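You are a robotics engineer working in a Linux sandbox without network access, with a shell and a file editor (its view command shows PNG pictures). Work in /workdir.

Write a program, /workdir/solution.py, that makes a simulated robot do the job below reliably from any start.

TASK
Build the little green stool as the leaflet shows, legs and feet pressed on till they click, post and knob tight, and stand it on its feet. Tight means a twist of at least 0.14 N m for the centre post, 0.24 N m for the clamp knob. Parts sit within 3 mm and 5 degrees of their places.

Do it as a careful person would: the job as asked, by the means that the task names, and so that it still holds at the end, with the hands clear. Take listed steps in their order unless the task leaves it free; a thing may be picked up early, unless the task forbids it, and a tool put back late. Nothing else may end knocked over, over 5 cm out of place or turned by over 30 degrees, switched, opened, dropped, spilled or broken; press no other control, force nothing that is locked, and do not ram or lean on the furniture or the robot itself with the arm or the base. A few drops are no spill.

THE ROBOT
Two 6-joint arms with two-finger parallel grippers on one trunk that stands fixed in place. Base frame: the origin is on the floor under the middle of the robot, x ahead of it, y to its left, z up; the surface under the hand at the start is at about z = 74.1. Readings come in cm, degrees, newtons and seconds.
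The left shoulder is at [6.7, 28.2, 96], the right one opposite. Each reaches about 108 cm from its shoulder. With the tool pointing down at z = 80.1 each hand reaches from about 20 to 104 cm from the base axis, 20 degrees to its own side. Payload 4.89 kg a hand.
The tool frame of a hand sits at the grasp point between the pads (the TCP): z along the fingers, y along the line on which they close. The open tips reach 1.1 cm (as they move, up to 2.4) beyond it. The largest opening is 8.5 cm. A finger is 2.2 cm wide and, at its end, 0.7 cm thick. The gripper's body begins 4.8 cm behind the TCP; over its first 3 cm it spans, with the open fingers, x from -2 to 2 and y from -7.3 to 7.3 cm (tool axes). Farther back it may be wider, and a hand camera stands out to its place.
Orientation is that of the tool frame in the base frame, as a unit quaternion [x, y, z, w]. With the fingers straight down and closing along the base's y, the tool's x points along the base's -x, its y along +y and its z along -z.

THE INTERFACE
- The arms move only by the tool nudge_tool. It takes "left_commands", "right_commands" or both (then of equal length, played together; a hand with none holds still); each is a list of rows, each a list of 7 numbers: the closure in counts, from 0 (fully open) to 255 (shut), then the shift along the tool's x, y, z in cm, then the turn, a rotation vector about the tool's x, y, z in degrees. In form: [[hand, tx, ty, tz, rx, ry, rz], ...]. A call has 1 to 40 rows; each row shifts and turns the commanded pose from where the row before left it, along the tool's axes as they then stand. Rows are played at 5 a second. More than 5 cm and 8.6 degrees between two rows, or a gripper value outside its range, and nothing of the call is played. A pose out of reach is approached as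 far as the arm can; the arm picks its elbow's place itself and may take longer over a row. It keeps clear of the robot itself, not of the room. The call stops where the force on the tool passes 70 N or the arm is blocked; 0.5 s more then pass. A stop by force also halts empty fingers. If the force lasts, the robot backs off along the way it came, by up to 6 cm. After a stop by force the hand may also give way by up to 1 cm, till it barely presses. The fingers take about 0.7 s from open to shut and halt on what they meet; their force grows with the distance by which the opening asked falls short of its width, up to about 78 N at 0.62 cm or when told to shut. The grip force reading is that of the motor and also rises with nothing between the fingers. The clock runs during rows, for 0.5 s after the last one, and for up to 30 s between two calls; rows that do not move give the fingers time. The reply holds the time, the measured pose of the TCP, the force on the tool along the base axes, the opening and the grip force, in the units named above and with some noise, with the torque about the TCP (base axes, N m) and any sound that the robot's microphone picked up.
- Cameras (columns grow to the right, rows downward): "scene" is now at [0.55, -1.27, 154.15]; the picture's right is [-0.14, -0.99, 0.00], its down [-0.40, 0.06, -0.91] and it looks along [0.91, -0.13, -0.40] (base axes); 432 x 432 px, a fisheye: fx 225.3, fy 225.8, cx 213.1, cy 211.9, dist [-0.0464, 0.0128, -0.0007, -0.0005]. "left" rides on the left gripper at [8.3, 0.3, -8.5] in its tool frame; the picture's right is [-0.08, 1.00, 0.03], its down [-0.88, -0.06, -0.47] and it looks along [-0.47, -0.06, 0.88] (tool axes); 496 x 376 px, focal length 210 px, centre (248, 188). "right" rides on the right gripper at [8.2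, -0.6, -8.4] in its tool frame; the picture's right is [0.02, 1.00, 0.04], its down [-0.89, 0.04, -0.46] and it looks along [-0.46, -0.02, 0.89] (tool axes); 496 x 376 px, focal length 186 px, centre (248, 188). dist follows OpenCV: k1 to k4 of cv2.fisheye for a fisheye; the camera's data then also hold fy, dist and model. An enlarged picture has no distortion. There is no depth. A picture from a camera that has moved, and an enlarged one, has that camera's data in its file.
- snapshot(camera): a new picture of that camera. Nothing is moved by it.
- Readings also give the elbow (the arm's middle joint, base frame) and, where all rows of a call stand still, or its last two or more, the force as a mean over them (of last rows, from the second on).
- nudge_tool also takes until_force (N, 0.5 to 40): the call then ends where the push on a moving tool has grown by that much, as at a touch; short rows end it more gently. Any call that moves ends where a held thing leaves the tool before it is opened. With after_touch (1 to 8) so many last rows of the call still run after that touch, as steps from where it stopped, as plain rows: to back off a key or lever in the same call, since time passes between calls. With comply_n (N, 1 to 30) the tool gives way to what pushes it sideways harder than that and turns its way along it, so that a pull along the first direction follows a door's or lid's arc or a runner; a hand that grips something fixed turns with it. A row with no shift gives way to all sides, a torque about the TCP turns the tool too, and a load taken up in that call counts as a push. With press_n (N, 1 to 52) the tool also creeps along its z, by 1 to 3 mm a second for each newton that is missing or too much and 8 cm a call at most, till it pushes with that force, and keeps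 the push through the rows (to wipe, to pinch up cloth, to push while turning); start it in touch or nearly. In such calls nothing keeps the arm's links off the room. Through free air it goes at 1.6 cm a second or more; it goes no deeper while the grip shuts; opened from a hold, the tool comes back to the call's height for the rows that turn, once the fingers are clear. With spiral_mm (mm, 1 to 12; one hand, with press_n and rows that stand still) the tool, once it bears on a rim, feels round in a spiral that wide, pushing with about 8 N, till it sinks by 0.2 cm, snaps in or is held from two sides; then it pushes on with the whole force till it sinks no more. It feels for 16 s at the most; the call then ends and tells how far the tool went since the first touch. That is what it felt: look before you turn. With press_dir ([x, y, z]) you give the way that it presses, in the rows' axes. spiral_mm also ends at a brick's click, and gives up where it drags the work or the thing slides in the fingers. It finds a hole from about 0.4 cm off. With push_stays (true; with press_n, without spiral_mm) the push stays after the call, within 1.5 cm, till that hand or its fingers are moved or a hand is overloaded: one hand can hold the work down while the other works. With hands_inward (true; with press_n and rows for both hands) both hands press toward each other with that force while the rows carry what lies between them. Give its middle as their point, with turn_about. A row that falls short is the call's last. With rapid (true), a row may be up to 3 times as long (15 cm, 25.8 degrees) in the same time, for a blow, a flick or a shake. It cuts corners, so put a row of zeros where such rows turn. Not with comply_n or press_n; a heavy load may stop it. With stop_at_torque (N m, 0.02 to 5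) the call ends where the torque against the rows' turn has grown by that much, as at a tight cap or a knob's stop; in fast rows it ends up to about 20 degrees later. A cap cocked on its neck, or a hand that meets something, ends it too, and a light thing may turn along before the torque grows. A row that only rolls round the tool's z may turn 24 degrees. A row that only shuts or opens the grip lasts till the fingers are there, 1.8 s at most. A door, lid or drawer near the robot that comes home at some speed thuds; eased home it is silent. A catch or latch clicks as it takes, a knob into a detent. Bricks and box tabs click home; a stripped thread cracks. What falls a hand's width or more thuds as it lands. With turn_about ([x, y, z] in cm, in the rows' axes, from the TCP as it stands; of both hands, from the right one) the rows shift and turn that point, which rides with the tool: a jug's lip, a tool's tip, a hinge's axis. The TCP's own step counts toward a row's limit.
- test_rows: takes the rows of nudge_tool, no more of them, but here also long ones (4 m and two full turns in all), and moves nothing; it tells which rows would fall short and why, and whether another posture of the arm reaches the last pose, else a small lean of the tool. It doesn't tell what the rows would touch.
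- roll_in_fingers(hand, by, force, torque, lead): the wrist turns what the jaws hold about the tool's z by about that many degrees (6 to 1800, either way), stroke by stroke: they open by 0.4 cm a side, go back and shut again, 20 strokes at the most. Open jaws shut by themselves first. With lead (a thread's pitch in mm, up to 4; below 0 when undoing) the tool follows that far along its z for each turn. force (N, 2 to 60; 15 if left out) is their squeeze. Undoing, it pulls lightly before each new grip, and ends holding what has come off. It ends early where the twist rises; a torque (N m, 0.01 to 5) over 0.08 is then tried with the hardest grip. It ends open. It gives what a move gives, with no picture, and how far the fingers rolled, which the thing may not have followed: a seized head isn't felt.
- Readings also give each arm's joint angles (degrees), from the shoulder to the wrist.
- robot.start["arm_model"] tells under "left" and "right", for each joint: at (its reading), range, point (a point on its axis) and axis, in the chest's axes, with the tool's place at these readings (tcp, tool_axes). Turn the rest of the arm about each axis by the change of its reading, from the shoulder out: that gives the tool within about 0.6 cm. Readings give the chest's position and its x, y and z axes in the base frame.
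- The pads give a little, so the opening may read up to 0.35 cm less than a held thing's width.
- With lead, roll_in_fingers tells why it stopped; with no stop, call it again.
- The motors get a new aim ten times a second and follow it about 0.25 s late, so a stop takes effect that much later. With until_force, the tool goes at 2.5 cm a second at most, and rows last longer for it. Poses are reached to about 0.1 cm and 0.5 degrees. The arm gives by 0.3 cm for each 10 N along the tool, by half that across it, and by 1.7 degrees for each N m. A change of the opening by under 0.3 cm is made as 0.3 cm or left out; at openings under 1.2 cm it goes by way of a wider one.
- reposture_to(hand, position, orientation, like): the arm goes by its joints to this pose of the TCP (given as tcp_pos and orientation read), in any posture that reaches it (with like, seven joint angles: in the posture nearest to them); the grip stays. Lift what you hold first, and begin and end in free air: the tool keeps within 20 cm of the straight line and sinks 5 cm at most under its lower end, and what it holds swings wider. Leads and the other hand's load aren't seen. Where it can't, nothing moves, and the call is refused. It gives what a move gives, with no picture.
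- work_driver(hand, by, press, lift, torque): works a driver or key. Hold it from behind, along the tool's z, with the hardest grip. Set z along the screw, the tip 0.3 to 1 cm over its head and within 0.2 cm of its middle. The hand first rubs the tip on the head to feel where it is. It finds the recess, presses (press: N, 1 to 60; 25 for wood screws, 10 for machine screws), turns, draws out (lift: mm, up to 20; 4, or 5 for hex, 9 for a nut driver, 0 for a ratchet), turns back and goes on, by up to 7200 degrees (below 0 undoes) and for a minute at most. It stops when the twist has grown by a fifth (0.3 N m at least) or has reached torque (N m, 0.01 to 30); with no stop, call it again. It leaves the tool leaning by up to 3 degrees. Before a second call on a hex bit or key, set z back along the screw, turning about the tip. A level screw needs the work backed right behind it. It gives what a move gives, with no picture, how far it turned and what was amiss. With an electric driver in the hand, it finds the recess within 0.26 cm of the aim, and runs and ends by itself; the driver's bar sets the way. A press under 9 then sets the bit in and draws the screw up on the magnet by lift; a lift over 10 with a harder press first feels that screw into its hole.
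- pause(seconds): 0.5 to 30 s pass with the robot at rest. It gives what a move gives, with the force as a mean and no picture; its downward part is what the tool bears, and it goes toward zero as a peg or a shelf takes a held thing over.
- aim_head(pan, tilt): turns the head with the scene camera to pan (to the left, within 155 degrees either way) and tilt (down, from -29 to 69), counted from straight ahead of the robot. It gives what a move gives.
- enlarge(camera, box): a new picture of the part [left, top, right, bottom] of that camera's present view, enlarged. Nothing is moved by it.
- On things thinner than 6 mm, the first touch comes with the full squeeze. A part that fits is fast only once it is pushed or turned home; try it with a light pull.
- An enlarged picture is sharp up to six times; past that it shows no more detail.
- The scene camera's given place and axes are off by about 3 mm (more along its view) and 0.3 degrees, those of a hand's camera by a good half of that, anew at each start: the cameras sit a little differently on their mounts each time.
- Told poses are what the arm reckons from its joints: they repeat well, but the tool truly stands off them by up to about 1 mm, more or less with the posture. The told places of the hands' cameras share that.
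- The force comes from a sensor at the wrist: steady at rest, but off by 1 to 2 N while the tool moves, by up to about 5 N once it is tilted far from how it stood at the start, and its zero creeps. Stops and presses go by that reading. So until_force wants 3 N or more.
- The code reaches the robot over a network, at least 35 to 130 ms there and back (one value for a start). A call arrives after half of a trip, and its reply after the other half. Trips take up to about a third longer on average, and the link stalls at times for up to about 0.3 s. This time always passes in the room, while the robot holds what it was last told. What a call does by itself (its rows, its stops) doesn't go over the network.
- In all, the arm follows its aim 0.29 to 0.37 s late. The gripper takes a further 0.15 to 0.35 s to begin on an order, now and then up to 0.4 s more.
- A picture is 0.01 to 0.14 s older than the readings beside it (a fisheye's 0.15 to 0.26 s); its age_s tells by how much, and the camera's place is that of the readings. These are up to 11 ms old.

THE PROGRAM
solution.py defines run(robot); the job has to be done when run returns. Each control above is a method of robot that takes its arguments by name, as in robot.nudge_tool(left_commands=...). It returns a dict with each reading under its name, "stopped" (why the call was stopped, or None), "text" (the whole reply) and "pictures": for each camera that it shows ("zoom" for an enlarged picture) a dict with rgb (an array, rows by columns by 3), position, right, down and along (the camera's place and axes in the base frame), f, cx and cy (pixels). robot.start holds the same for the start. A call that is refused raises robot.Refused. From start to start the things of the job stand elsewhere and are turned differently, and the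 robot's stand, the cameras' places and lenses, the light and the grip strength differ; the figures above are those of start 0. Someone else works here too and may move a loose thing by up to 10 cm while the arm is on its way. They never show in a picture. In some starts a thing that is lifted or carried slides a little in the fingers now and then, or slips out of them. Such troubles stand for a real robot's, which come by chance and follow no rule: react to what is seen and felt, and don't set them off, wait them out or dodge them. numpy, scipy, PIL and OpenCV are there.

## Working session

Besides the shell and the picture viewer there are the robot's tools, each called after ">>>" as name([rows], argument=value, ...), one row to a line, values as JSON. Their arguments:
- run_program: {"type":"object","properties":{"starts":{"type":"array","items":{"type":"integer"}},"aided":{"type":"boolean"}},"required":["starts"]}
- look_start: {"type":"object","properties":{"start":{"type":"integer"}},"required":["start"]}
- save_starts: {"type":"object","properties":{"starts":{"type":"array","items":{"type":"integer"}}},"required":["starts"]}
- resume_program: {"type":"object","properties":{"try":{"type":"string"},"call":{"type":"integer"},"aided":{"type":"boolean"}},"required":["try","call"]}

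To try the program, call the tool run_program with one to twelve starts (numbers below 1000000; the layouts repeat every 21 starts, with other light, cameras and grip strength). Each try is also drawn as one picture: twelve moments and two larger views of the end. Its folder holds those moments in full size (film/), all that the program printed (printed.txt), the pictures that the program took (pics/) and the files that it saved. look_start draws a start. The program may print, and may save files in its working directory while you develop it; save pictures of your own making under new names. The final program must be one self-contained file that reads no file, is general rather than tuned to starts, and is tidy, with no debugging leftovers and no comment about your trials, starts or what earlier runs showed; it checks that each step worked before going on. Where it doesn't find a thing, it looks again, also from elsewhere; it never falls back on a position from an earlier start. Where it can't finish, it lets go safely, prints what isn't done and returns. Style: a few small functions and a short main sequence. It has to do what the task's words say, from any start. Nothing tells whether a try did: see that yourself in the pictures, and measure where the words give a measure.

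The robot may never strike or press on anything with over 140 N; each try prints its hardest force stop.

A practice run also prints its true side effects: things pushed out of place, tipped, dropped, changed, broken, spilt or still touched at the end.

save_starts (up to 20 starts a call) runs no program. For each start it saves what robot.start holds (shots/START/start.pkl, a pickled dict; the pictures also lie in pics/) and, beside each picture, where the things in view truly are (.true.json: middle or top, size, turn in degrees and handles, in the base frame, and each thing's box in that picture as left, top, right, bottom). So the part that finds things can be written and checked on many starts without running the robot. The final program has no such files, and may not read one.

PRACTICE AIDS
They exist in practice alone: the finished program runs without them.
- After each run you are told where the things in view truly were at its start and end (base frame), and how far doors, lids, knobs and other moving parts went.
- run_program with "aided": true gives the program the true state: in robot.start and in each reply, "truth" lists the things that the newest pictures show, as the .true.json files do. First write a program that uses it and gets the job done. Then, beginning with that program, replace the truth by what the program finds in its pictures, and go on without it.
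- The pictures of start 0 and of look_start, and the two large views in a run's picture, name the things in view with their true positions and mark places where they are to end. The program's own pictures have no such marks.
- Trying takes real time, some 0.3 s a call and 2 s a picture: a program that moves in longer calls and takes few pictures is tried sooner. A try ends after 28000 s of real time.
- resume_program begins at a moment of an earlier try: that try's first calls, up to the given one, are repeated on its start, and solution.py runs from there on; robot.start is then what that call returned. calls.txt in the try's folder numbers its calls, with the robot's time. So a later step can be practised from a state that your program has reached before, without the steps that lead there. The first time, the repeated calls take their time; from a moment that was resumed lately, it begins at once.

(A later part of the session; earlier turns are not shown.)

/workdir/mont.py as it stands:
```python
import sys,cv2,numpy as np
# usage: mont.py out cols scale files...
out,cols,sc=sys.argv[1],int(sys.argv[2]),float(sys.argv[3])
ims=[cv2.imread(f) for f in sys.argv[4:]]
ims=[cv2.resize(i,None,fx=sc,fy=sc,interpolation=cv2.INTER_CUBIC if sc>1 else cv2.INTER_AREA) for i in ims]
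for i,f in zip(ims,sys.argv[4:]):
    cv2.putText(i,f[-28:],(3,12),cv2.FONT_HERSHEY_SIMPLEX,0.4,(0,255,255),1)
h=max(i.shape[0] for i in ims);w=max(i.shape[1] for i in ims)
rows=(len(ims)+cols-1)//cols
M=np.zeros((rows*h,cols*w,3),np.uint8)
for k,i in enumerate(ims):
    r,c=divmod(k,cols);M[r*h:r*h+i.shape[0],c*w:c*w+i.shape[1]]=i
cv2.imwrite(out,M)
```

```bash
cd /workdir && cat src/90_debug.py | head -120; ls runs/056_start110 | head -100; grep -n -i "mishap\|step\|thud\|sound" runs/056_start110/log.txt | head -60
```

```text
import time as _time
_LOG = open('log.txt', 'w')
np.set_printoptions(precision=2, suppress=True, linewidth=220)
def log(*a): print(*a, file=_LOG, flush=True)
_call = Rig.call
_T0 = _time.time()
def _logged(s, name, **k):
    s.n = getattr(s, 'n', 0) + 1
    try:r = _call(s, name, **k)
    except Failed:
        log('  #%d'%s.n,'FAILED',*[s.state[h+x] for h in('left','right') for x in('_tcp_pos','_opening','_gripper_force')]);raise
    extra = [l for l in r['text'].split('\n') if l and not l.startswith(('t:', 'left_', 'right_', 'left joints', 'right joints', 'chest', 'head pan'))]
    if name in ('snapshot', 'enlarge'):
        log('  #%d' % s.n, name, k['camera'])
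    else:
        hs = [h for h in ('left', 'right') if h + '_commands' in k or k.get('hand') == h]
        log('  #%d' % s.n, 't%.0f' % r.get('t', 0), {a: b for a, b in k.items() if 'commands' not in a and a != 'press_dir'} or '',
            *[f"{h[0].upper()}{len(k.get(h+'_commands',[]))} {r[h+'_tcp_pos']} F{r[h+'_contact_force']} Mz{r[h+'_moment'][2]} op{r[h+'_opening']}/{r[h+'_gripper_force']:.0f} q7={r[h+'_joint angles'][6]:.0f}" for h in hs],
            *[e[:160].split('; the commanded')[0] for e in extra])
    return r
Rig.call = _logged
_NAMES={'leg':'stool leg','post':'centre post','knob':'clamp knob','foot':'rubber foot','brace':'cross brace','seat':'stool seat'}
_TH={}
_l2=Rig.call
def _keep(s,name,**k):
    r=_l2(s,name,**k)
    if name in('snapshot','enlarge'):
        th=r.get('truth') or [];th=th['things'] if isinstance(th,dict) else th
        _TH.setdefault('l',[]).extend(th)
    else:_TH['l']=[]
    return r
Rig.call=_keep
def _err(p):
    m=p.middle+p.axis*1.15*p.scale*(p.kind=='post');ts=[t for t in _TH.get('l',[]) if t['name']==_NAMES.get(p.kind)]
    s=f'{p.kind} {p.middle} ax{p.axis} q{p.quality:.2f}'
    if ts:
        t=min(ts,key=lambda t:np.linalg.norm(m-t['centre']));s+=f" ERR{m-t['centre']} tilt{angle(p.axis,Z):.0f}/{t['tilt']}"
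        if p.kind in('seat','brace'):s+=f" yaw{(heading(p.pose[:3,0])-t['yaw']+90)%180-90:.1f}"
    return s
def _wrap(owner,name,after=None):
    f=owner[name] if isinstance(owner,dict) else getattr(owner,name)
    def w(*a,**k):
        if not after:log('==',name,*[x for x in a if isinstance(x,str)],'real %.0f'%(_time.time()-_T0))
        r=f(*a,**k)
        if after:after(r,*a)
        return r
    if isinstance(owner,dict):owner[name]=w
    else:setattr(owner,name,w)
_G=globals();_LF=[None]
for _n in 'mount pick set_down hand_over line_up quarter_turn free_hands tighten push_top'.split():_wrap(_G,_n)
def _draw(r,p,views,*a):_LF[0]=(r,views)
_wrap(_G,'fit',_draw)
def _save(b,tag,parts,views):
    ims=[]
    for v in views:
        im=np.clip(v.rgb[:,:,::-1]*1.2,0,255).astype('u1').copy()
        cv2.drawContours(im,cv2.findContours((v.clear<.5).astype('u1'),cv2.RETR_LIST,1)[0],-1,(255,255,0),1)
        for p in parts:
            for u in v.project(v.outline(p.bodies(),v.clear)[0]):cv2.circle(im,tuple(np.int32(u*8+4)),6,(255,0,255),-1,shift=3)
        ims.append(cv2.resize(im,(im.shape[1]*376//im.shape[0],376)))
    cv2.imwrite(f'v{b.rig.n:04d}_{tag}.jpg',np.hstack(ims))
_rl0=Bench.review_load
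def _rl1(b,arm,*a):
    h=arm.held;_rl0(b,arm,*a)
    if h.kind=='post':_pk.dump(dict(views=[(v.told,v.focal,v.centre,v.rgb.astype('f2'),v.clear.astype('u1'),v.camera.error) for v in _LF[0][1]],before=_pp(h),after=_pp(arm.held),T=arm.pose),open('held%04d.pkl'%b.rig.n,'wb'))
Bench.review_load=_rl1
def _rl(r,b,arm,*a):
    log('LOAD',_err(_LF[0][0]),'held',arm.held.pose[:3,3],arm.held.axis);_save(b,'load',[_LF[0][0]],_LF[0][1])
_wrap(Bench,'review_load',_rl)
def _rs(r,b,*a):log('SEAT',_err(b.seat));_save(b,'seat',[b.seat],_LF[0][1])
_wrap(Bench,'review_seat',_rs)
_HS=[0,0]
_wrap(_G,'unevenness',lambda r,*a:_HS.append(min(r,default=-1)))
def _in(r,b,*a):log('SEEN',_err(r),'q2 %.2f'%_LF[0][0].quality,('hole %.2f %.2f'%(_HS[-2],_HS[-1]))*(r.kind in CAPS));_save(b,'seen',[r],_LF[0][1])
_wrap(Bench,'inspect',_in)
def _sv(r,b,*a):
    log('SURVEY table %.2f scale %.3f'%(b.table,b.seat.scale),*['\n     '+_err(p) for p in [b.seat]+b.loose]);_save(b,'survey',b.fixed,_LF[0][1])
_wrap(Bench,'survey',_sv)
_B=[]
def _cl(r,c):
    b=_B[0];log('STRAY',r and _err(r));_save(b,'stray',[r] if r else [],c.views)
_wrap(Cloud,'find',_cl)
_ci=Cloud.__init__
def _cin(c,kind,views,seat,others):
    _pk.dump(dict(views=[(v.told,v.focal,v.centre,v.rgb.astype('f2'),v.clear.astype('u1'),v.camera.error) for v in views],seat=_pp(seat),fixed=list(map(_pp,others)),loose=[],table=seat.pose[2,3],truth=_TH['l']),open('lost%04d.pkl'%_B[0].rig.n,'wb'));_ci(c,kind,views,seat,others)
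Cloud.__init__=_cin
_wrap(_G,'choose_grasp',lambda r,*a:log('GRASP',r[1].name,r[0].kind,r[2][:3,3],r[2][:3,2],'w%.1f'%r[3],'held',gripped(r[0],r[2]).pose[:3,3]))
_wrap(_G,'line_up',lambda r,*a:log('HOME',r[:3,3]))
_print=print
def print(*a,**k):
    _print(*a,**k)
    if not k:log('PRINT',*a)
_wrap(_G,'holds_fast',lambda r,b,*a:(log('FAST',r,_err(_LF[0][0])),_save(b,'fast',[_LF[0][0]],_LF[0][1])))
import pickle as _pk,base64 as _b64
_rem=remaining
def _pp(p):return (p.kind,p.pose,p.scale,p.fitted)
def remaining(b):
    if not b.loads:_pk.dump(dict(seat=_pp(b.seat),fixed=list(map(_pp,b.fixed)),loose=list(map(_pp,b.loose)),tight=b.tight,table=b.table,centre=b.centre,calibrated=b.calibrated,err=[c.error for c in(b.scene,*b.eyes.values())],w=[a.width for a in b.arms]),open('state%04d.pkl'%b.rig.n,'wb'))
    return _rem(b)
_RESUME=None
def _init(r,b,*a):
    _B.append(b)
    if _RESUME:
        d=_pk.loads(_b64.b64decode(_RESUME))
        for c,e in zip((b.scene,*b.eyes.values()),d.pop('err')):c.error=e
        for arm,w in zip(b.arms,d.pop('w')):arm.width=w
        vars(b).update(d);b.seat=Part(*b.seat);b.fixed=[Part(*p) for p in b.fixed];b.loose=[Part(*p) for p in b.loose]
_wrap(Bench,'__init__',_init)
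calls.txt
film
film.png
held0089.pkl
held0094.pkl
held0103.pkl
held0107.pkl
log.txt
lost0318.pkl
lost0355.pkl
lost0392.pkl
lost0429.pkl
lost0466.pkl
lost0503.pkl
lost0541.pkl
lost0578.pkl
pics
printed.txt
solution.py
state0004.pkl
state0040.pkl
state0067.pkl
state0075.pkl
state0122.pkl
state0156.pkl
state0197.pkl
state0239.pkl
state0280.pkl
state0298.pkl
state0318.pkl
state0335.pkl
state0355.pkl
state0372.pkl
state0392.pkl
state0409.pkl
state0429.pkl
state0446.pkl
state0466.pkl
state0483.pkl
state0503.pkl
state0520.pkl
state0541.pkl
state0558.pkl
state0578.pkl
state0595.pkl
state0596.pkl
v0028_survey.jpg
v0034_seat.jpg
v0040_survey.jpg
v0045_seen.jpg
v0060_seen.jpg
v0075_survey.jpg
v0080_seen.jpg
v0089_load.jpg
v0094_load.jpg
v0103_load.jpg
v0107_load.jpg
v0110_seat.jpg
v0119_fast.jpg
v0161_seen.jpg
v0170_load.jpg
v0175_load.jpg
v0184_load.jpg
v0188_load.jpg
v0190_seat.jpg
v0203_seen.jpg
v0212_load.jpg
v0217_load.jpg
v0226_load.jpg
v0230_load.jpg
v0232_seat.jpg
v0244_seen.jpg
v0253_load.jpg
v0258_load.jpg
v0267_load.jpg
v0271_load.jpg
v0273_seat.jpg
v0286_survey.jpg
v0292_survey.jpg
v0298_survey.jpg
v0304_survey.jpg
v0318_stray.jpg
v0323_survey.jpg
v0329_survey.jpg
v0335_survey.jpg
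v0341_survey.jpg
v0355_stray.jpg
v0360_survey.jpg
v0366_survey.jpg
v0372_survey.jpg
v0378_survey.jpg
v0392_stray.jpg
v0397_survey.jpg
v0403_survey.jpg
v0409_survey.jpg
v0415_survey.jpg
v0429_stray.jpg
v0434_survey.jpg
v0440_survey.jpg
v0446_survey.jpg
106:PRINT Mishap: the fingers met something beside the post.
109:  #69 t120  L5 [72.55, 29.3, 84.34] F[0.5, 0.2, 0.0] Mz0.01 op6.21/0 q7=87 heard: thud, thud
432:PRINT Mishap: no leg is to be seen.
505:PRINT Mishap: no leg is to be seen.
578:PRINT Mishap: no leg is to be seen.
651:PRINT Mishap: no leg is to be seen.
724:PRINT Mishap: no leg is to be seen.
797:PRINT Mishap: no leg is to be seen.
870:PRINT Mishap: no leg is to be seen.
944:PRINT Mishap: no leg is to be seen.
1017:PRINT Mishap: no leg is to be seen.
```

View /workdir/runs/056_start110/film.png

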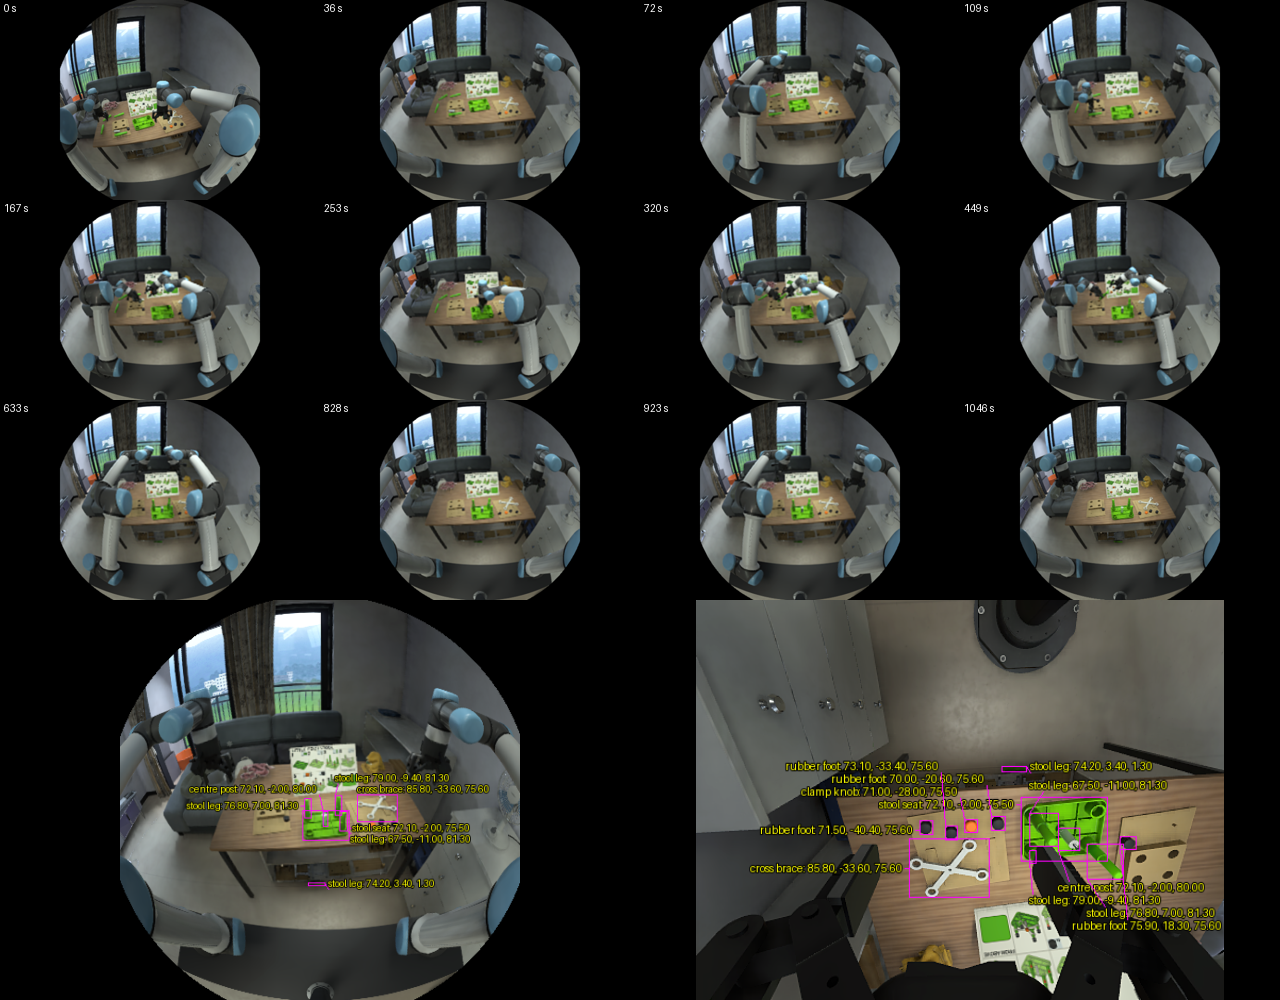

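```bash
cd /workdir && sed -n 50,135p runs/056_start110/log.txt | cut -c1-220; python mont.py /tmp/m.png 1 1 runs/056_start110/v0040_survey.jpg runs/056_start110/v0045_seen.jpg runs/056_start110/v0060_seen.jpg runs/056_start110/v0080_seen.jpg
```

```text
  #36 enlarge scene
  #37 enlarge scene
  #38 t64  L14 [82.0, 25.32, 108.11] F[-0.2, 0.0, -0.4] Mz-0.01 op8.51/0 q7=-80 R14 [82.0, -22.58, 107.95] F[0.8, 0.9, 0.7] Mz-0.08 op8.51/0 q7=-77
  #39 snapshot left
  #40 snapshot right
SURVEY table 73.76 scale 0.983 
     seat [83.08  1.36 75.56] ax[0. 0. 1.] q0.81 
     brace [ 85.74 -33.39  75.97] ax[0.01 0.04 1.  ] q0.51 
     leg [97.19 48.96 75.25] ax[-0.72  0.7  -0.01] q0.76 
     leg [101.17  32.39  75.28] ax[-0.41  0.91  0.01] q0.73 
     leg [68.42 25.95 76.1 ] ax[ 0.23 -0.97  0.  ] q0.71 
     leg [77.27 50.84 75.25] ax[-1.   -0.04 -0.01] q0.55 
     post [72.52 30.87 75.83] ax[ 0.05  1.   -0.02] q0.37 
     knob [ 71.01 -27.78  75.67] ax[ 0.08 -0.05  1.  ] q0.65 
     foot [75.26 18.35 75.65] ax[0.03 0.03 1.  ] q0.64 
     foot [ 70.06 -20.47  75.75] ax[0.08 0.   1.  ] q0.56 
     foot [ 71.59 -40.12  75.76] ax[0.06 0.   1.  ] q0.52 
     foot [ 73.14 -33.15  75.75] ax[ 0.08 -0.01  1.  ] q0.51
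== mount post real 62
GRASP left seat [75.38  8.08 78.43] [ 0.  0. -1.] w5.8 held [-7.23 -7.23  4.66]
== pick real 62
GRASP left seat [75.38  8.08 78.43] [ 0.  0. -1.] w5.8 held [-7.23 -7.23  4.66]
  #41 t72  R13 [47.99, -33.15, 119.82] F[-0.6, 0.8, -0.3] Mz0.01 op8.51/0 q7=-7
  #42 t75  L11 [74.97, 14.04, 92.42] F[0.1, 0.3, 0.5] Mz0.03 op6.53/0 q7=16
  #43 enlarge left
  #44 t77  L5 [75.4, 8.07, 85.88] F[-0.3, 0.5, -0.3] Mz0.02 op6.53/0 q7=20
  #45 enlarge left
SEEN seat [83.18  1.41 75.54] ax[0. 0. 1.] q0.85 q2 0.90 
GRASP left seat [75.48  8.13 78.4 ] [ 0.  0. -1.] w5.8 held [-7.23 -7.23  4.66]
  #46 t78  L2 [75.47, 8.09, 85.88] F[-0.3, 0.2, 0.0] Mz0.03 op5.84/0 q7=20
  #47 t79  L3 [75.55, 8.19, 82.17] F[-0.2, 0.3, -0.2] Mz0.04 op5.84/0 q7=20
  #48 t82 {'until_force': 5} L10 [75.39, 8.19, 78.33] F[0.2, 0.3, 0.4] Mz0.03 op5.84/0 q7=20
  #49 t83  L1 [75.49, 8.17, 78.38] F[0.6, 0.5, 1.0] Mz0.02 op4.32/0 q7=20
  #50 t85  L1 [75.36, 8.18, 78.41] F[-0.4, -0.2, 0.9] Mz0.03 op4.03/0 q7=20
  #51 t86  L1 [75.45, 8.16, 78.44] F[-0.7, 0.2, 3.1] Mz-0.05 op4.0/75 q7=20
  #52 t88  L5 [75.4, 8.16, 82.32] F[0.2, 0.4, -3.7] Mz0.01 op4.0/75 q7=20
== set_down real 81
  #53 t90  L8 [64.69, 5.26, 80.98] F[-0.1, -0.4, -3.5] Mz0.04 op4.0/75 q7=21
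  #54 t94 {'until_force': 7} L17 [64.73, 5.27, 78.42] F[0.3, 0.1, -2.7] Mz0.01 op4.0/75 q7=21 stopped in row 17 (left hand): the force on the tool changed by as much as was asked
  #55 t95  L1 [64.72, 5.27, 78.43] F[0.2, -0.1, 0.0] Mz0.03 op5.79/0 q7=21
  #56 t97  L4 [64.74, 5.19, 83.44] F[0.1, 0.3, -0.1] Mz-0.01 op5.79/0 q7=21
== pick real 90
GRASP left post [72.64 28.75 77.48] [-0.14 -0.01 -0.99] w4.3 held [1.1  0.   1.63]
  #57 t103  L11 [68.75, 29.17, 92.2] F[0.3, 0.7, -0.8] Mz0.03 op6.53/0 q7=86
  #58 enlarge left
  #59 t104  L5 [73.63, 28.82, 84.86] F[0.0, 0.7, -0.4] Mz0.03 op6.53/0 q7=87
  #60 enlarge left
SEEN post [72.55 31.07 75.48] ax[ 0.02  1.   -0.03] q0.73 q2 0.75 
GRASP left post [72.51 28.97 76.79] [-0.   -0.03 -1.  ] w4.3 held [ 1.1  -0.    1.24]
  #61 t108  L3 [72.54, 29.22, 84.32] F[-0.1, 0.1, 0.0] Mz0.02 op4.4/0 q7=87
  #62 t109  L3 [72.43, 29.12, 80.45] F[0.0, 0.0, 0.4] Mz0.03 op4.4/0 q7=88
  #63 t112 {'until_force': 5} L10 [72.59, 29.02, 78.35] F[0.3, 0.3, 1.4] Mz0.02 op4.4/0 q7=88 stopped in row 8 (left hand): the force on the tool changed by as much as was asked
  #64 t113  L4 [72.59, 29.01, 78.57] F[0.0, 0.2, 0.2] Mz0.01 op4.4/0 q7=88
  #65 t114  L1 [72.59, 29.01, 78.56] F[0.1, 0.4, 0.2] Mz0.02 op2.8/0 q7=88
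  #66 t116  L1 [72.59, 29.0, 78.56] F[0.2, 0.3, 0.3] Mz0.01 op4.4/0 q7=88
  #67 t117 {'until_force': 9} L6 [72.62, 29.01, 78.34] F[-0.4, 0.0, 1.1] Mz0.0 op4.4/0 q7=88 stopped in row 4 (left hand): the force on the tool changed by as much as was asked
PRINT Mishap: the fingers met something beside the post.
== free_hands real 113
  #68 t118  L1 [72.52, 29.0, 78.33] F[-0.4, 0.6, 0.1] Mz0.02 op6.21/0 q7=88
  #69 t120  L5 [72.55, 29.3, 84.34] F[0.5, 0.2, 0.0] Mz0.01 op6.21/0 q7=87 heard: thud, thud
  #70 t123  L14 [47.92, 32.94, 119.88] F[0.1, -0.3, 0.1] Mz0.0 op6.21/0 q7=-6
  #71 enlarge scene
  #72 enlarge scene
  #73 t126  L11 [69.95, 35.27, 112.03] F[0.5, 0.4, -0.7] Mz0.04 op8.51/0 q7=-87 R11 [70.0, -32.65, 112.04] F[0.8, 0.1, -0.6] Mz-0.07 op8.51/0 q7=-84
  #74 snapshot left
  #75 snapshot right
SURVEY table 73.76 scale 0.983 
     seat [71.98 -1.98 75.57] ax[ 0. -0.  1.] q0.82 
     brace [ 85.67 -33.36  76.01] ax[0.02 0.04 1.  ] q0.49 
     leg [97.25 48.86 75.3 ] ax[-0.73  0.68  0.01] q0.76 
     leg [101.14  32.29  75.45] ax[-0.43  0.9   0.03] q0.74 
     leg [77.95 51.13 75.26] ax[-1.   -0.03 -0.02] q0.69 
     post [73.05 31.04 75.92] ax[ 0.07  1.   -0.05] q0.39 
     knob [ 71.06 -27.79  75.59] ax[ 0.05 -0.02  1.  ] q0.57 
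     foot [75.8  18.38 75.6 ] ax[0.02 0.01 1.  ] q0.58 
     foot [ 70.08 -20.45  75.72] ax[0.08 0.   1.  ] q0.51 
     foot [ 71.55 -40.11  75.8 ] ax[-0.01 -0.02  1.  ] q0.46 
     foot [ 73.21 -33.16  75.68] ax[0.05 0.05 1.  ] q0.41
== mount post real 126
== pick real 126
GRASP left post [72.04 30.22 77.89] [-0.15 -0.19 -0.97] w4.3 held [ 1.92 -0.    2.09]
  #76 t137  R11 [47.99, -32.98, 120.11] F[-0.2, 1.1, 0.6] Mz-0.01 op8.51/0 q7=-6
  #77 t141  L16 [68.24, 33.61, 92.31] F[0.3, 1.5, 0.3] Mz0.06 op6.53/0 q7=76
  #78 enlarge left
  #79 t142  L5 [73.17, 31.68, 85.1] F[0.1, 1.1, 0.1] Mz0.04 op6.53/0 q7=78
  #80 enlarge left
```

View /tmp/m.png

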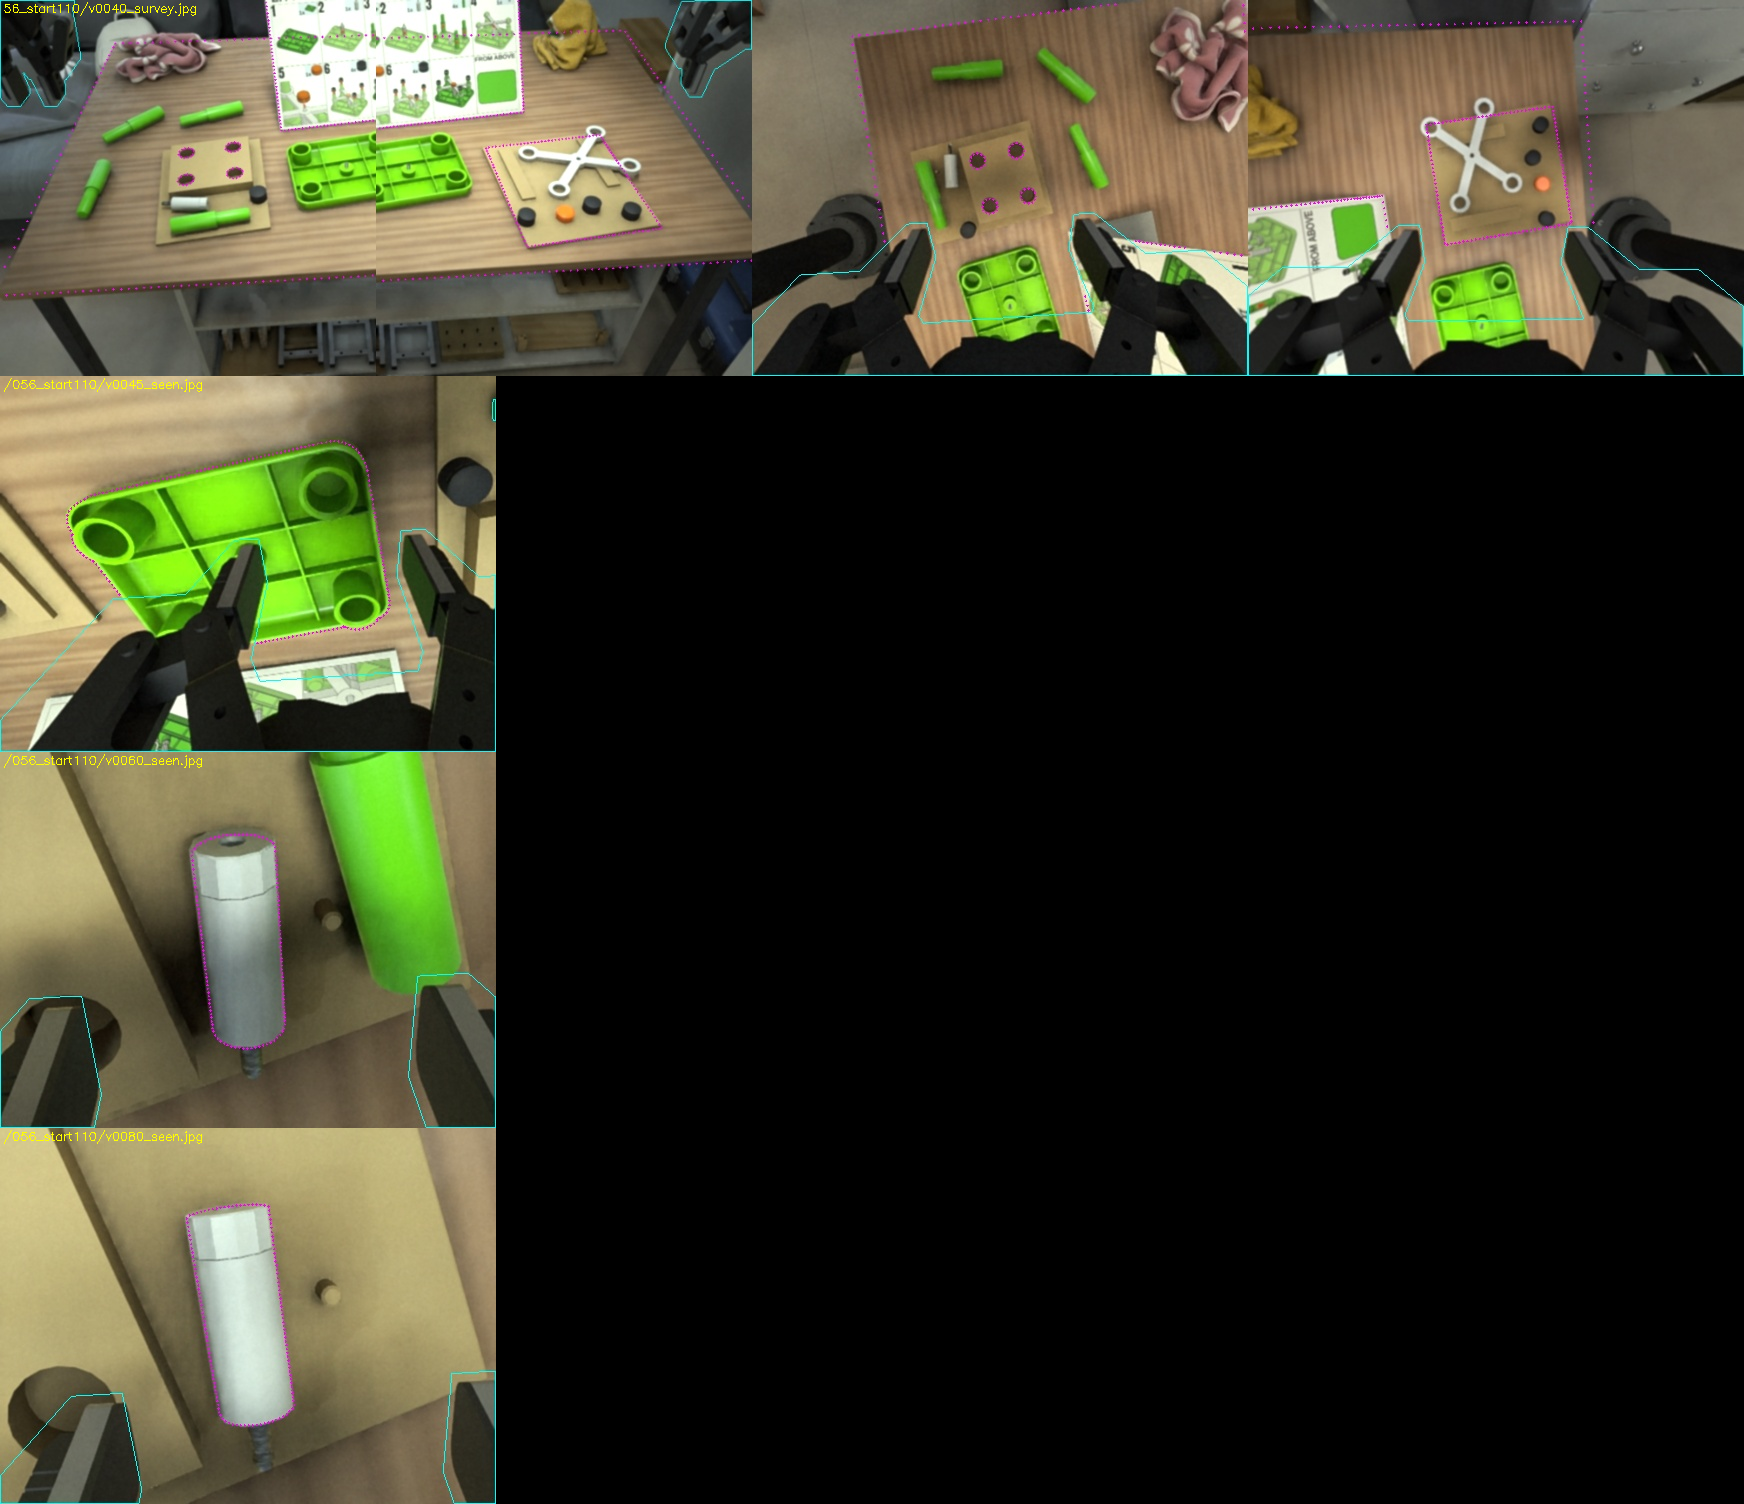

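```bash
cd /workdir && cat src/20_arms.py src/30_shapes.py; sed -n 1,140p src/60_planning.py
```

```text
# ---------------------------------------------------------------- the arms

OPEN = 8.5
STIFFNESS = 19.0
ARM_REACH = 80.5
ROLL_LIMIT = 168.0


class Arm:
    """One arm. The right one is reckoned as the mirror image of the left."""

    def __init__(self, rig, name, side):
        self.rig, self.name, self.side = rig, name, side
        self.mirror = np.diag([1.0, side, 1.0, 1.0])
        self.base = np.array([6.0, 42.0 * side, 96.0])
        self.rest = pose([48, 33 * side, 120], DOWN)
        self.width, self.held, self.zero = OPEN, None, np.zeros(2)

    @property
    def other(self):
        return self.rig.right if self is self.rig.left else self.rig.left

    def reading(self, what):
        return np.array(self.rig.state[f'{self.name}_{what}'])

    @property
    def pose(self):
        return pose(self.reading('tcp_pos'), Rotation.from_quat(self.reading('orientation')).as_matrix())

    def posture(self, T):
        """The swivel and wrist angles for a pose, and the places of the three wrist joints."""
        T = self.mirror @ moved(T, -self.base) @ self.mirror
        last = T[:3, 3] - 24.2 * T[:3, 2]
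        swivel = heading(last) + np.degrees(np.arcsin(13.4 / max(np.hypot(*last[:2]), 13.5)))
        plane = turn(Z, swivel)
        R = plane.T @ T[:3, :3] @ DOWN
        pitch = np.arctan2(R[0, 2], R[2, 2])
        wrist = np.degrees([pitch, -np.arcsin(np.clip(R[1, 2], -1, 1)), np.arctan2(R[1, 0], R[1, 1])])
        middle = last - plane @ [10 * np.cos(pitch), 0, -10 * np.sin(pitch)]
        joints = np.array([middle + 13.4 * plane[:, 1], middle, last])
        return np.array([swivel, *wrist]), joints * [1, self.side, 1] + self.base

    def reaches(self, T, spare=0.0):
        (_, pitch, lean, roll), joints = self.posture(T)
        stretch = np.linalg.norm(joints[0] - self.base)
        return (25 < stretch < ARM_REACH - spare and abs(roll) < ROLL_LIMIT - 2 * spare
                and abs(lean) < 70 and abs(pitch) < 80)

    def balls(self, T, width):
        """Balls that fill the hand, the wrist and the end of the forearm."""
        joints = self.posture(T)[1]
        forearm = joints[0] + np.outer((8, 16, 24), unit(self.base - joints[0]))
        centres = np.vstack([joints, joints[:2].mean(0), forearm])
        return np.vstack([hand_balls(T, width), np.insert(centres, 3, 7, axis=1)])

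    def oriented(self, angles):
        swivel, pitch, lean, roll = angles
        R = turn(Z, swivel) @ turn(Y, pitch) @ turn(X, lean) @ turn(Z, roll) @ DOWN
        return self.mirror[:3, :3] @ R @ self.mirror[:3, :3]

    def rolls(self, T, roll):
        """Poses from this one on, in which only the wrist rolls, up to this angle."""
        *others, first = self.posture(T)[0]
        return [pose(T[:3, 3], self.oriented([*others, a]))
                for a in np.linspace(first, roll, int(abs(roll - first) / 22) + 2)]

    def unwound(self, T):
        """The pose, or the same with the fingers swapped, whichever needs less roll of the wrist."""
        return min((T, T @ pose(axes=turn(Z, 180))), key=lambda T: abs(self.posture(T)[0][3]))

    def drawn_in(self, T):
        """The pose, moved toward the shoulder until the arm is long enough."""
        for _ in range(80):
            out = self.posture(T)[1][0] - self.base
            if np.linalg.norm(out) < ARM_REACH:
                break
            T = moved(T, -0.5 * unit(out * [1, 1, 0]))
        return T

    def way(self, goal, lift):
        """Poses that lead to the goal without winding up the wrist, each raised by as much as lift asks."""
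        def raised(T):
            return self.drawn_in(moved(T, lift(self, T) * Z))

        start, end = raised(self.pose), raised(goal)
        first, last = self.posture(start)[0], self.posture(end)[0]
        shift = end[:3, 3] - start[:3, 3]
        count = int(max(np.linalg.norm(shift) / 4.4, angle(start[:3, 2], end[:3, 2]) / 5.5)) + 1
        roll = last[3] - first[3] + last[0] - first[0]
        early = np.array([0, 0, 0, roll - np.clip(roll, -5 * count, 5 * count)])
        across = [pose(start[:3, 3] + f * shift, self.oriented((1 - f) * (first + early) + f * last))
                  for f in np.linspace(0, 1, count + 1)[1:]]
        return [*map(raised, self.rolls(start, first[3] + early[3]) + across), goal]

    def row(self, shift=(0, 0, 0), spin=(0, 0, 0)):
        return [float(v) for v in (np.clip(255 * (1 - self.width / OPEN), 0, 255), *shift, *spin)]

    def rows(self, poses, step=4.6, start=None):
        rows, A = [], self.pose if start is None else start
        for B in poses:
            shift = B[:3, 3] - A[:3, 3]
            spin = Rotation.from_matrix(A[:3, :3].T @ B[:3, :3]).as_rotvec(degrees=True)
            length, size = np.linalg.norm(shift), np.linalg.norm(spin)
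            if length < 1e-4 and np.abs(spin[:2]).max() < 1e-3 and size < 23:
                rows += [self.row(spin=spin * Z)] * int(size > 0.01)
            else:
                count = int(max(length / step, size / 8.2)) + 1
                rows += [self.row(shift / count @ A[:3, :3] @ turn(spin, size * i / count), spin / count)
                         for i in range(count)]
            A = B
        return rows or [self.row()]

    def play(self, rows, **options):
        return self.rig.play({self: rows}, **options)

    def check(self, goal):
        if apart(self.pose, goal) > 1.2 or np.abs(self.pose - goal)[:3, :3].max() > 0.08:
            raise Failed(f'the {self.name} hand did not get to its place')

    def move(self, *poses, step=2.0):
        self.play(self.rows(poses, step) + [self.row()])
        self.check(poses[-1])

    def travel_rows(self, goal, lift):
        way = self.way(goal, lift)
        return self.rows(way[:-1]) + self.rows([goal], 2.0, way[-2]) + [self.row()]

    def feel(self, goal, force=5.0, step=0.3):
        """Goes toward the goal, and tells whether a touch stopped it."""
        return self.play(self.rows([goal], step), until_force=force)

    def grip(self, width=0.0):
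        self.width = width
        self.play([self.row()])
        return self.reading('opening')

    @property
    def strain(self):
        """The upward force on the tool, and the twist about the vertical."""
        return np.array([self.reading('contact_force')[2], self.reading('moment')[2]]) - self.zero

    def tare(self):
        self.play([self.row()] * 2)
        self.zero = self.zero + self.strain

    def press(self, force, rows=None, **options):
        """Presses downward, through these rows or standing still."""
        return self.play(rows or [self.row()] * 8, press_n=force, press_dir=(-self.pose[2, :3]).tolist(), **options)

    def rise(self, height):
        self.play([self.row(height * self.pose[2, :3])] + [self.row()] * 3)

    def ease(self):
        self.rise(max(self.strain[0] - 1, 0) / STIFFNESS)

    @property
    def empty(self):
        return self.reading('opening') < 1 or self.reading('gripper_force') < 3

    def release(self):
        self.held = None
        self.grip(min(self.reading('opening') + 1.8, OPEN))


class Rig:
    """The robot, with its newest readings and a count of the clicks that it heard."""

    def __init__(self, robot):
        self.robot, self.state, self.clicks = robot, dict(robot.start), 0
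        self.left, self.right = self.arms = Arm(self, 'left', 1), Arm(self, 'right', -1)

    def call(self, name, **arguments):
        try:
            reply = getattr(self.robot, name)(**arguments)
        except self.robot.Refused as refusal:
            raise Failed(f'{name} was refused: {refusal}') from refusal
        self.state.update(reply)
        self.clicks += sum(line.startswith('heard') and ('snap' in line or 'click' in line)
                           for line in reply['text'].splitlines())
        for arm in self.arms:
            if arm.held and arm.empty:
                kind, arm.held = arm.held.kind, None
                raise Failed(f'the {kind} slipped out of the {arm.name} hand')
        return reply

    def play(self, rows, **options):
        """Plays rows for one arm or both, and tells whether something stopped them."""
        count = max(map(len, rows.values()))
        rows = {f'{arm.name}_commands': own + [arm.row()] * (count - len(own)) for arm, own in rows.items()}
        return any(self.call('nudge_tool', **{key: own[i:i + 40] for key, own in rows.items()}, **options)['stopped']
                   for i in range(0, count, 40))

# ---------------------------------------------------------------- shapes

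def lathe(*profile, at=((0, 0),)):
    """The corners of a convex body: a profile of (radius, height), turned about upright axes."""
    a = np.radians(np.arange(0, 360, 15))
    return np.array([(x + r * c, y + r * s, z) for x, y in at for r, z in profile
                     for c, s in zip(np.cos(a), np.sin(a))])


def box(xs, ys, zs):
    return np.array(list(itertools.product(xs, ys, zs)), float)


BALL = lathe((0.4, -0.95), (0.95, -0.4), (0.95, 0.4), (0.4, 0.95))
CORNERS = np.array([(1, 1), (-1, 1), (-1, -1), (1, -1)])
SOCKETS = CORNERS * (8.5, 6.0)
RODS, CAPS = ('post', 'leg'), ('knob', 'foot')
# Weights for log red, green and blue; with them a part stands out from wood and card by about 1.
GREEN, ORANGE, WHITE, BLACK, DARK = np.array(
    [(-2, 2, 0), (2.2, -2, -0.2), (-1.6, 0.1, 1.9), (-0.8, -0.7, 0.8), (-0.5, -0.5, -0.3)], 'f4')
TINT = dict(seat=GREEN, post=WHITE, leg=GREEN, brace=WHITE, knob=ORANGE, foot=BLACK, leaflet=WHITE, block=DARK)
SHAPE = dict(
    seat=[lathe((2.38, 1.0), (2.4, 2.2), at=CORNERS * (9.12, 6.62))]
    + [lathe((2.0, 1), (2.0, 3.55), at=[s]) for s in SOCKETS],
    post=[lathe((1.26, 0), (1.26, 6.6))],
    leg=[lathe((1.22, 0.05), (1.5, 0.3), (1.5, 8.1)), lathe((1.15, 8.1), (1.15, 13.92), (0.87, 14.25))],
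    brace=[lathe((2.04, 0.6), (2.04, 0.95), at=[s]) for s in SOCKETS] + [lathe((1.7, 0.6), (1.7, 0.95))]
    + [lathe((0.9, 0.6), (0.9, 0.95), at=[s, -s]) for s in SOCKETS[:2]],
    knob=[lathe((1.67, -0.1), (1.67, 1.38), (1.36, 1.7))],
    foot=[lathe((1.68, 0), (1.68, 1.8), (1.34, 2.18))],
    leaflet=[np.array([(0, -21, 0), (0, 21, 0), (15, 21, 25.9), (15, -21, 25.9)])],
    table=[np.array([(0, -62.5, 0), (0, 62.5, 0), (82, 62.5, 0), (82, -62.5, 0)])],
    tray=[np.insert(CORNERS * (13.8, 12.9), 2, 0.6, axis=1)],
    block=[lathe((1.55, 3.1), at=[c]) for c in CORNERS * (4.1, 4.8)])
SEAT_TOP = lathe((1.9, 0), (2.4, 0.6), (2.4, 1.2), at=CORNERS * (9.12, 6.62))
# What a hand has to keep clear of, where that is more than the outline that is seen.
SOLID = dict(
    SHAPE,
    seat=[lathe((1.9, 0), (2.4, 0.6), at=CORNERS * (9.12, 6.62)), lathe((1.4, 0.6), (1.4, 1.9), (0.4, 3.1))]
    + SHAPE['seat'][1:] + [box(np.multiply(xs, sign), np.multiply(ys, sign), (0.6, 2.2)) for sign in (1, -1)
                           for xs, ys in (((-10, 10), (8.6, 9)), ((11.1, 11.5), (-7.5, 7.5)))],
    brace=[np.vstack([body - 0.6 * Z, body + 0.2 * Z]) for body in SHAPE['brace']],
    post=SHAPE['post'] + [lathe((0.4, 6.6), (0.4, 8.9))],
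    leaflet=[np.vstack([SHAPE['leaflet'][0], box((-0.5, 18), (-21, 21), (0,))])],
    table=[box((-25, 90), (-90, 90), (-9, 0))],
    tray=[box((-13.8, 13.8), (-12.9, 12.9), (0, 0.8))] + [box((-3, 12.5), (y - 1, y + 1), (0, 1.4)) for y in (-9, 9)],
    block=[box((-7.2, 7.2), (-8.1, 8.1), (0, 3.1)), box((-17.7, 9.1), (-10.6, 10.6), (0, 0.75)),
           lathe((0.5, 0), (0.5, 2.1), at=[(-13.2, 4.8)])],
    snag=[0.05 * BALL])
LENGTH = dict(dict.fromkeys(SOLID, 0), seat=3.65, post=6.6, leg=14.4, brace=1.15, knob=1.8, foot=2.2, block=3.1)
# The leaflet's steps: where on the seat the lower ends of the parts belong.
STEPS = dict(post=[(0, 0, 1.9)], leg=[(x, y, 0.45) for x, y in SOCKETS], brace=[(0, 0, 8.6)],
             knob=[(0, 0, 9.8)], foot=[(x, y, 13.4) for x, y in SOCKETS])


class Hulls:
    """Convex bodies, as sets of planes."""

    def __init__(self, bodies):
        self.planes = [np.unique(ConvexHull(body).equations.round(5), axis=0).T for body in bodies]

    def clearance(self, points):
        """About how far each point is from the nearest body; below zero inside one."""
        return np.min([(points @ planes[:3] + planes[3]).max(1) for planes in self.planes], axis=0)


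def tip_reach(width):
    return np.interp(width, [0, 3.5, 5.5, 7, OPEN], [2.36, 2.26, 1.96, 1.6, 1.05])


def fingers(width):
    """Convex bodies, in the tool's frame, that cover what a hand's camera sees of its gripper."""
    y, z = width / 2, tip_reach(width)
    tip = box((-1.2, 1.2), (y - 0.05, y + 0.85), (z + 0.05,))
    root = box((-1.4, 1.4), (y - 0.05, y + 1.7), (z - 3.7,))
    joint = box((-1.9, 1.9), (y + 0.1, y + 3.4), (z - 3.7, z - 5.2))
    knuckle = box((-2.1, 2.1), (0.4, 5 + width / 3.5), (-7.2,))
    one = [np.vstack([tip, root]), np.vstack([joint, knuckle])]
    return one + [body * (1, -1, 1) for body in one] + [box((-2, 3.4), (-4, 4), (-7.5, -5.6))]


def hand_balls(T, width):
    """Balls that fill the gripper and its camera, the large ones with room to spare: rows of x, y, z, radius."""
    y, z = width / 2, tip_reach(width)
    finger = [(x, y + 0.35, z - back, 0.35) for x in (-0.75, 0, 0.75) for back in (0.35, 1.1, 1.9)]
    finger += [(x, y + out, z - back, radius) for x in (-0.7, 0.7)
               for out, back, radius in ((0.6, 2.9, 0.7), (1.1, 4.4, 1.2), (2.2, 5.3, 1.2), (2.0, 7.4, 1.7))]
    finger += [(0, 1.5, -7, 2.2), (0, 4.8, -9, 2.4)]
    body = [(0, 0, -11.5, 4.5), (0, 0, -16, 5), (0, 0, -20, 5), (8.6, 0, -9.3, 3), (5, 0, -12, 3), (-4, 0, -11, 3.2)]
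    balls = np.vstack([finger, np.multiply(finger, (1, -1, 1, 1)), body])
    return np.c_[placed(T, balls[:, :3]), balls[:, 3]]


# ---------------------------------------------------------------- planning

TIPS = 2.26
# For a grip from above: the heights of the fingertips and of the grip's middle on the part.
GRIP = dict(seat=(2.45, 3.2), brace=(0.2, 0.8), post=(4.2, 5.8), leg=(9.8, 12.0), knob=(0.3, 1.25), foot=(0.35, 1.3))
WIDTH = dict(seat=4.05, brace=3.9, post=2.55, leg=3.0, knob=3.35, foot=3.35)
SLACK = 1.8
SLANT = dict(seat=0, brace=25, post=10, leg=25, knob=10, foot=27)


def cheapest(options, surcharge, wanted):
    """Of options (cost, ...), the one whose cost and surcharge add up to the least."""
    best, least = None, np.inf
    for cost, *option in sorted(options, key=lambda option: option[0]):
        if cost >= least:
            break
        cost += surcharge(*option)
        if cost < least:
            best, least = option, cost
    if best is None:
        raise Failed(f'there is no way to {wanted}')
    return best


class Obstacles(Hulls):
    """Things to keep clear of."""

    def __init__(self, parts):
        super().__init__(body for part in parts for body in part.solids())

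    def cost(self, balls):
        margin = (self.clearance(balls[:, :3]) - balls[:, 3]).min()
        return 5 * max(1 - margin, 0) ** 2 if margin > -0.8 else np.inf

    def arm_cost(self, arm, poses, width):
        """What it costs an arm to pass through these poses: nothing where it has room."""
        if not all(arm.reaches(T, 0.3) for T in poses):
            return np.inf
        rolls = np.array([arm.posture(T)[0][3] for T in poses])
        if np.any(np.abs(np.diff(rolls)) > 120):
            return np.inf
        return np.abs(rolls).max() / 600 + self.cost(np.vstack([arm.balls(T, width) for T in poses]))


def ring_grasps(brace):
    """Ways to take the brace across one of its upper rings, however it is tilted."""
    found = []
    for socket, skew, way in itertools.product(SOCKETS, (0, 35, -35), (Y, -Y)):
        ring, across = brace.point([*socket, 0.7]), brace.pose[:3, :3] @ turn(Z, heading(socket) + skew) @ way
        down = np.cross(across, np.cross(across, Z))
        if ring[2] > brace.middle[2] - 1.5:
            found.append((1 + abs(skew) / 30 + angle(down, -Z) / 20, pose(ring, frame(down, np.cross(across, down))),
                          np.clip(ring[2] - brace.middle[2], 0.5, 1.3)))
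    return found


def straight_grasps(part):
    """Ways to take a part from straight above: cost, the grip's middle, how far the tips may go past it."""
    kind = part.kind
    if not part.upright and kind != 'brace':
        down = np.cross(part.axis, np.cross(part.axis, Z))
        shares = (0.3, 0.17, 0.4, 0.5, 0.7, 0.87) if kind in RODS else (0.5,)
        return [(3 * abs(share - 0.3) + 0.2 * (way > 0),
                 pose(part.point(share * LENGTH[kind] * Z), frame(down, way * part.axis)), WIDTH[kind] / 2 - 0.25)
                for share in shares for way in (-1, 1)]
    part, (tips, middle) = part if part.axis[2] > 0 else part.reversed(), GRIP[kind]
    spots = [(0, (0, 0), yaw) for yaw in range(0, 360, 180 if kind == 'brace' else 20) if part.upright]
    if kind == 'seat':
        spots = [(1, at[:2], yaw) for at in part.vacant('leg') for yaw in heading(at) + np.arange(-45, 315, 45)]
    found = [(cost, pose(part.point([*spot, middle]), part.pose[:3, :3] @ turn(Z, yaw) @ DOWN), middle - tips)
             for cost, spot, yaw in spots]
    stack = [fitting for fitting in part.fittings() if fitting.kind in ('post', 'brace', 'knob')]
    found += straight_grasps(stack[-1]) if stack and stack[-1].kind != 'brace' else []
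    return found + (ring_grasps(part) if kind == 'brace' else [])


def straddles(kind, lying):
    """Ways to set the open fingers about a part: cost, skew, shift to one side, opening."""
    ways = [(0, 0), (0, 0.55), (0, -0.55)]
    if lying and kind in RODS:
        ways += [(0, 1.2), (0, -1.2), (22, 0), (-22, 0), (42, 0), (-42, 0), (52, 0), (-52, 0)]
    found = [(abs(skew) / 7 + 2.5 * aside ** 2, skew, aside, min(WIDTH[kind] + SLACK + abs(skew) / 13, OPEN))
             for skew, aside in ways]
    if kind in CAPS:  # For tight spots: barely open, and also end to end.
        found += [(3 + abs(skew) / 20, skew, 0, (WIDTH if skew < 45 else LENGTH)[kind] + 0.7)
                  for skew in ((0, 20, -20, 75, 90, 105) if lying else (0,))]
    return found


def grasps(part):
    """Ways to close on a part, straight or slanted: cost, the tool's pose, the opening."""
    found, straight, lying = [], straight_grasps(part), part.kind != 'brace' and not part.upright
    pitches = (0, 9, -9, 20, -20, 32, -32, 44, -44) + (55, -55) * (lying and part.kind in RODS)
    leans = (0, 8, -8, 16, -16) if lying else (0,)
    for pitch, lean, (toll, skew, aside, width) in itertools.product(pitches, leans, straddles(part.kind, lying)):
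        R = turn(Z, skew) @ turn(Y, pitch) @ turn(X, lean)
        dip = np.abs(R[2, :2]) @ (1.1, width / 2 + 0.7)
        found += [(cost + toll + abs(pitch) / 15 + abs(lean) / 8,
                   middle @ pose(axes=R) @ pose([0, aside, (depth - dip) / R[2, 2] - TIPS]), width)
                  for cost, middle, depth in straight if depth - dip > (0.33 if lying else 0.15)]
    return found


def gripped(part, T, askew=0.0):
    """The part in the tool's frame, once the pads have brought it to their middle and left it at most so askew."""
    held = part.carried(inverse(T))
    if part.kind in ('seat', 'brace'):
        return held if held.axis[2] < 0 else held.reversed()
    if abs(held.axis[1]) > 0.8:
        return held.at(pose(held.middle * (1, 0, 1), frame(held.axis * Y, X)) @ pose(-Z * LENGTH[part.kind] / 2))
    along = (1.5 * Z - held.pose[:3, 3]) @ held.axis
    axis = unit(np.clip(held.axis, (-1, -askew, -1), (1, askew, 1)))
    return held.at(pose((held.pose[:3, 3] + along * held.axis) * (1, 0, 1) - along * axis, frame(axis, Y)))


def fitting_poses(held, place):
    """Poses of the tool that bring what it holds to a place on the seat."""
    return [place @ pose(axes=turn(Z, yaw)) @ inverse(held.pose)
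            for yaw in range(0, 360, 180 if held.kind == 'brace' else 15)]


def can_fit(arm, held, places):
    spare = 1 + 0.85 * angle(held.axis, -Z) * (held.kind in ('post', 'knob'))
    centred = held.kind != 'brace' or np.hypot(*held.middle[:2]) < 2
    sunk = held.kind == 'knob' and held.pose[2, 3] < TIPS - 0.35
    return centred and not sunk and angle(held.axis, -Z) < SLANT[held.kind] and any(
        arm.reaches(moved(T, 5 * Z), spare) for place in places for T in fitting_poses(held, place))


def second_grasps(held):
    """Poses, in this tool's frame, in which the other hand can take a post or leg over.

    It takes one held crosswise by its upper end, and one held by its lower end crosswise.
    """
    slant, width, options = angle(held.axis, -Z), WIDTH[held.kind], []
    if 57 < slant < 125 and held.kind in RODS:
        tips, middle = GRIP[held.kind]
        options = [backed(pose(held.point(middle * Z), frame(-held.axis, Y) @ turn(Y, pitch)), end - middle + TIPS)
                   for pitch in (0, 18, -18) for end in np.linspace(tips, LENGTH[held.kind], 6)[:3]]
```

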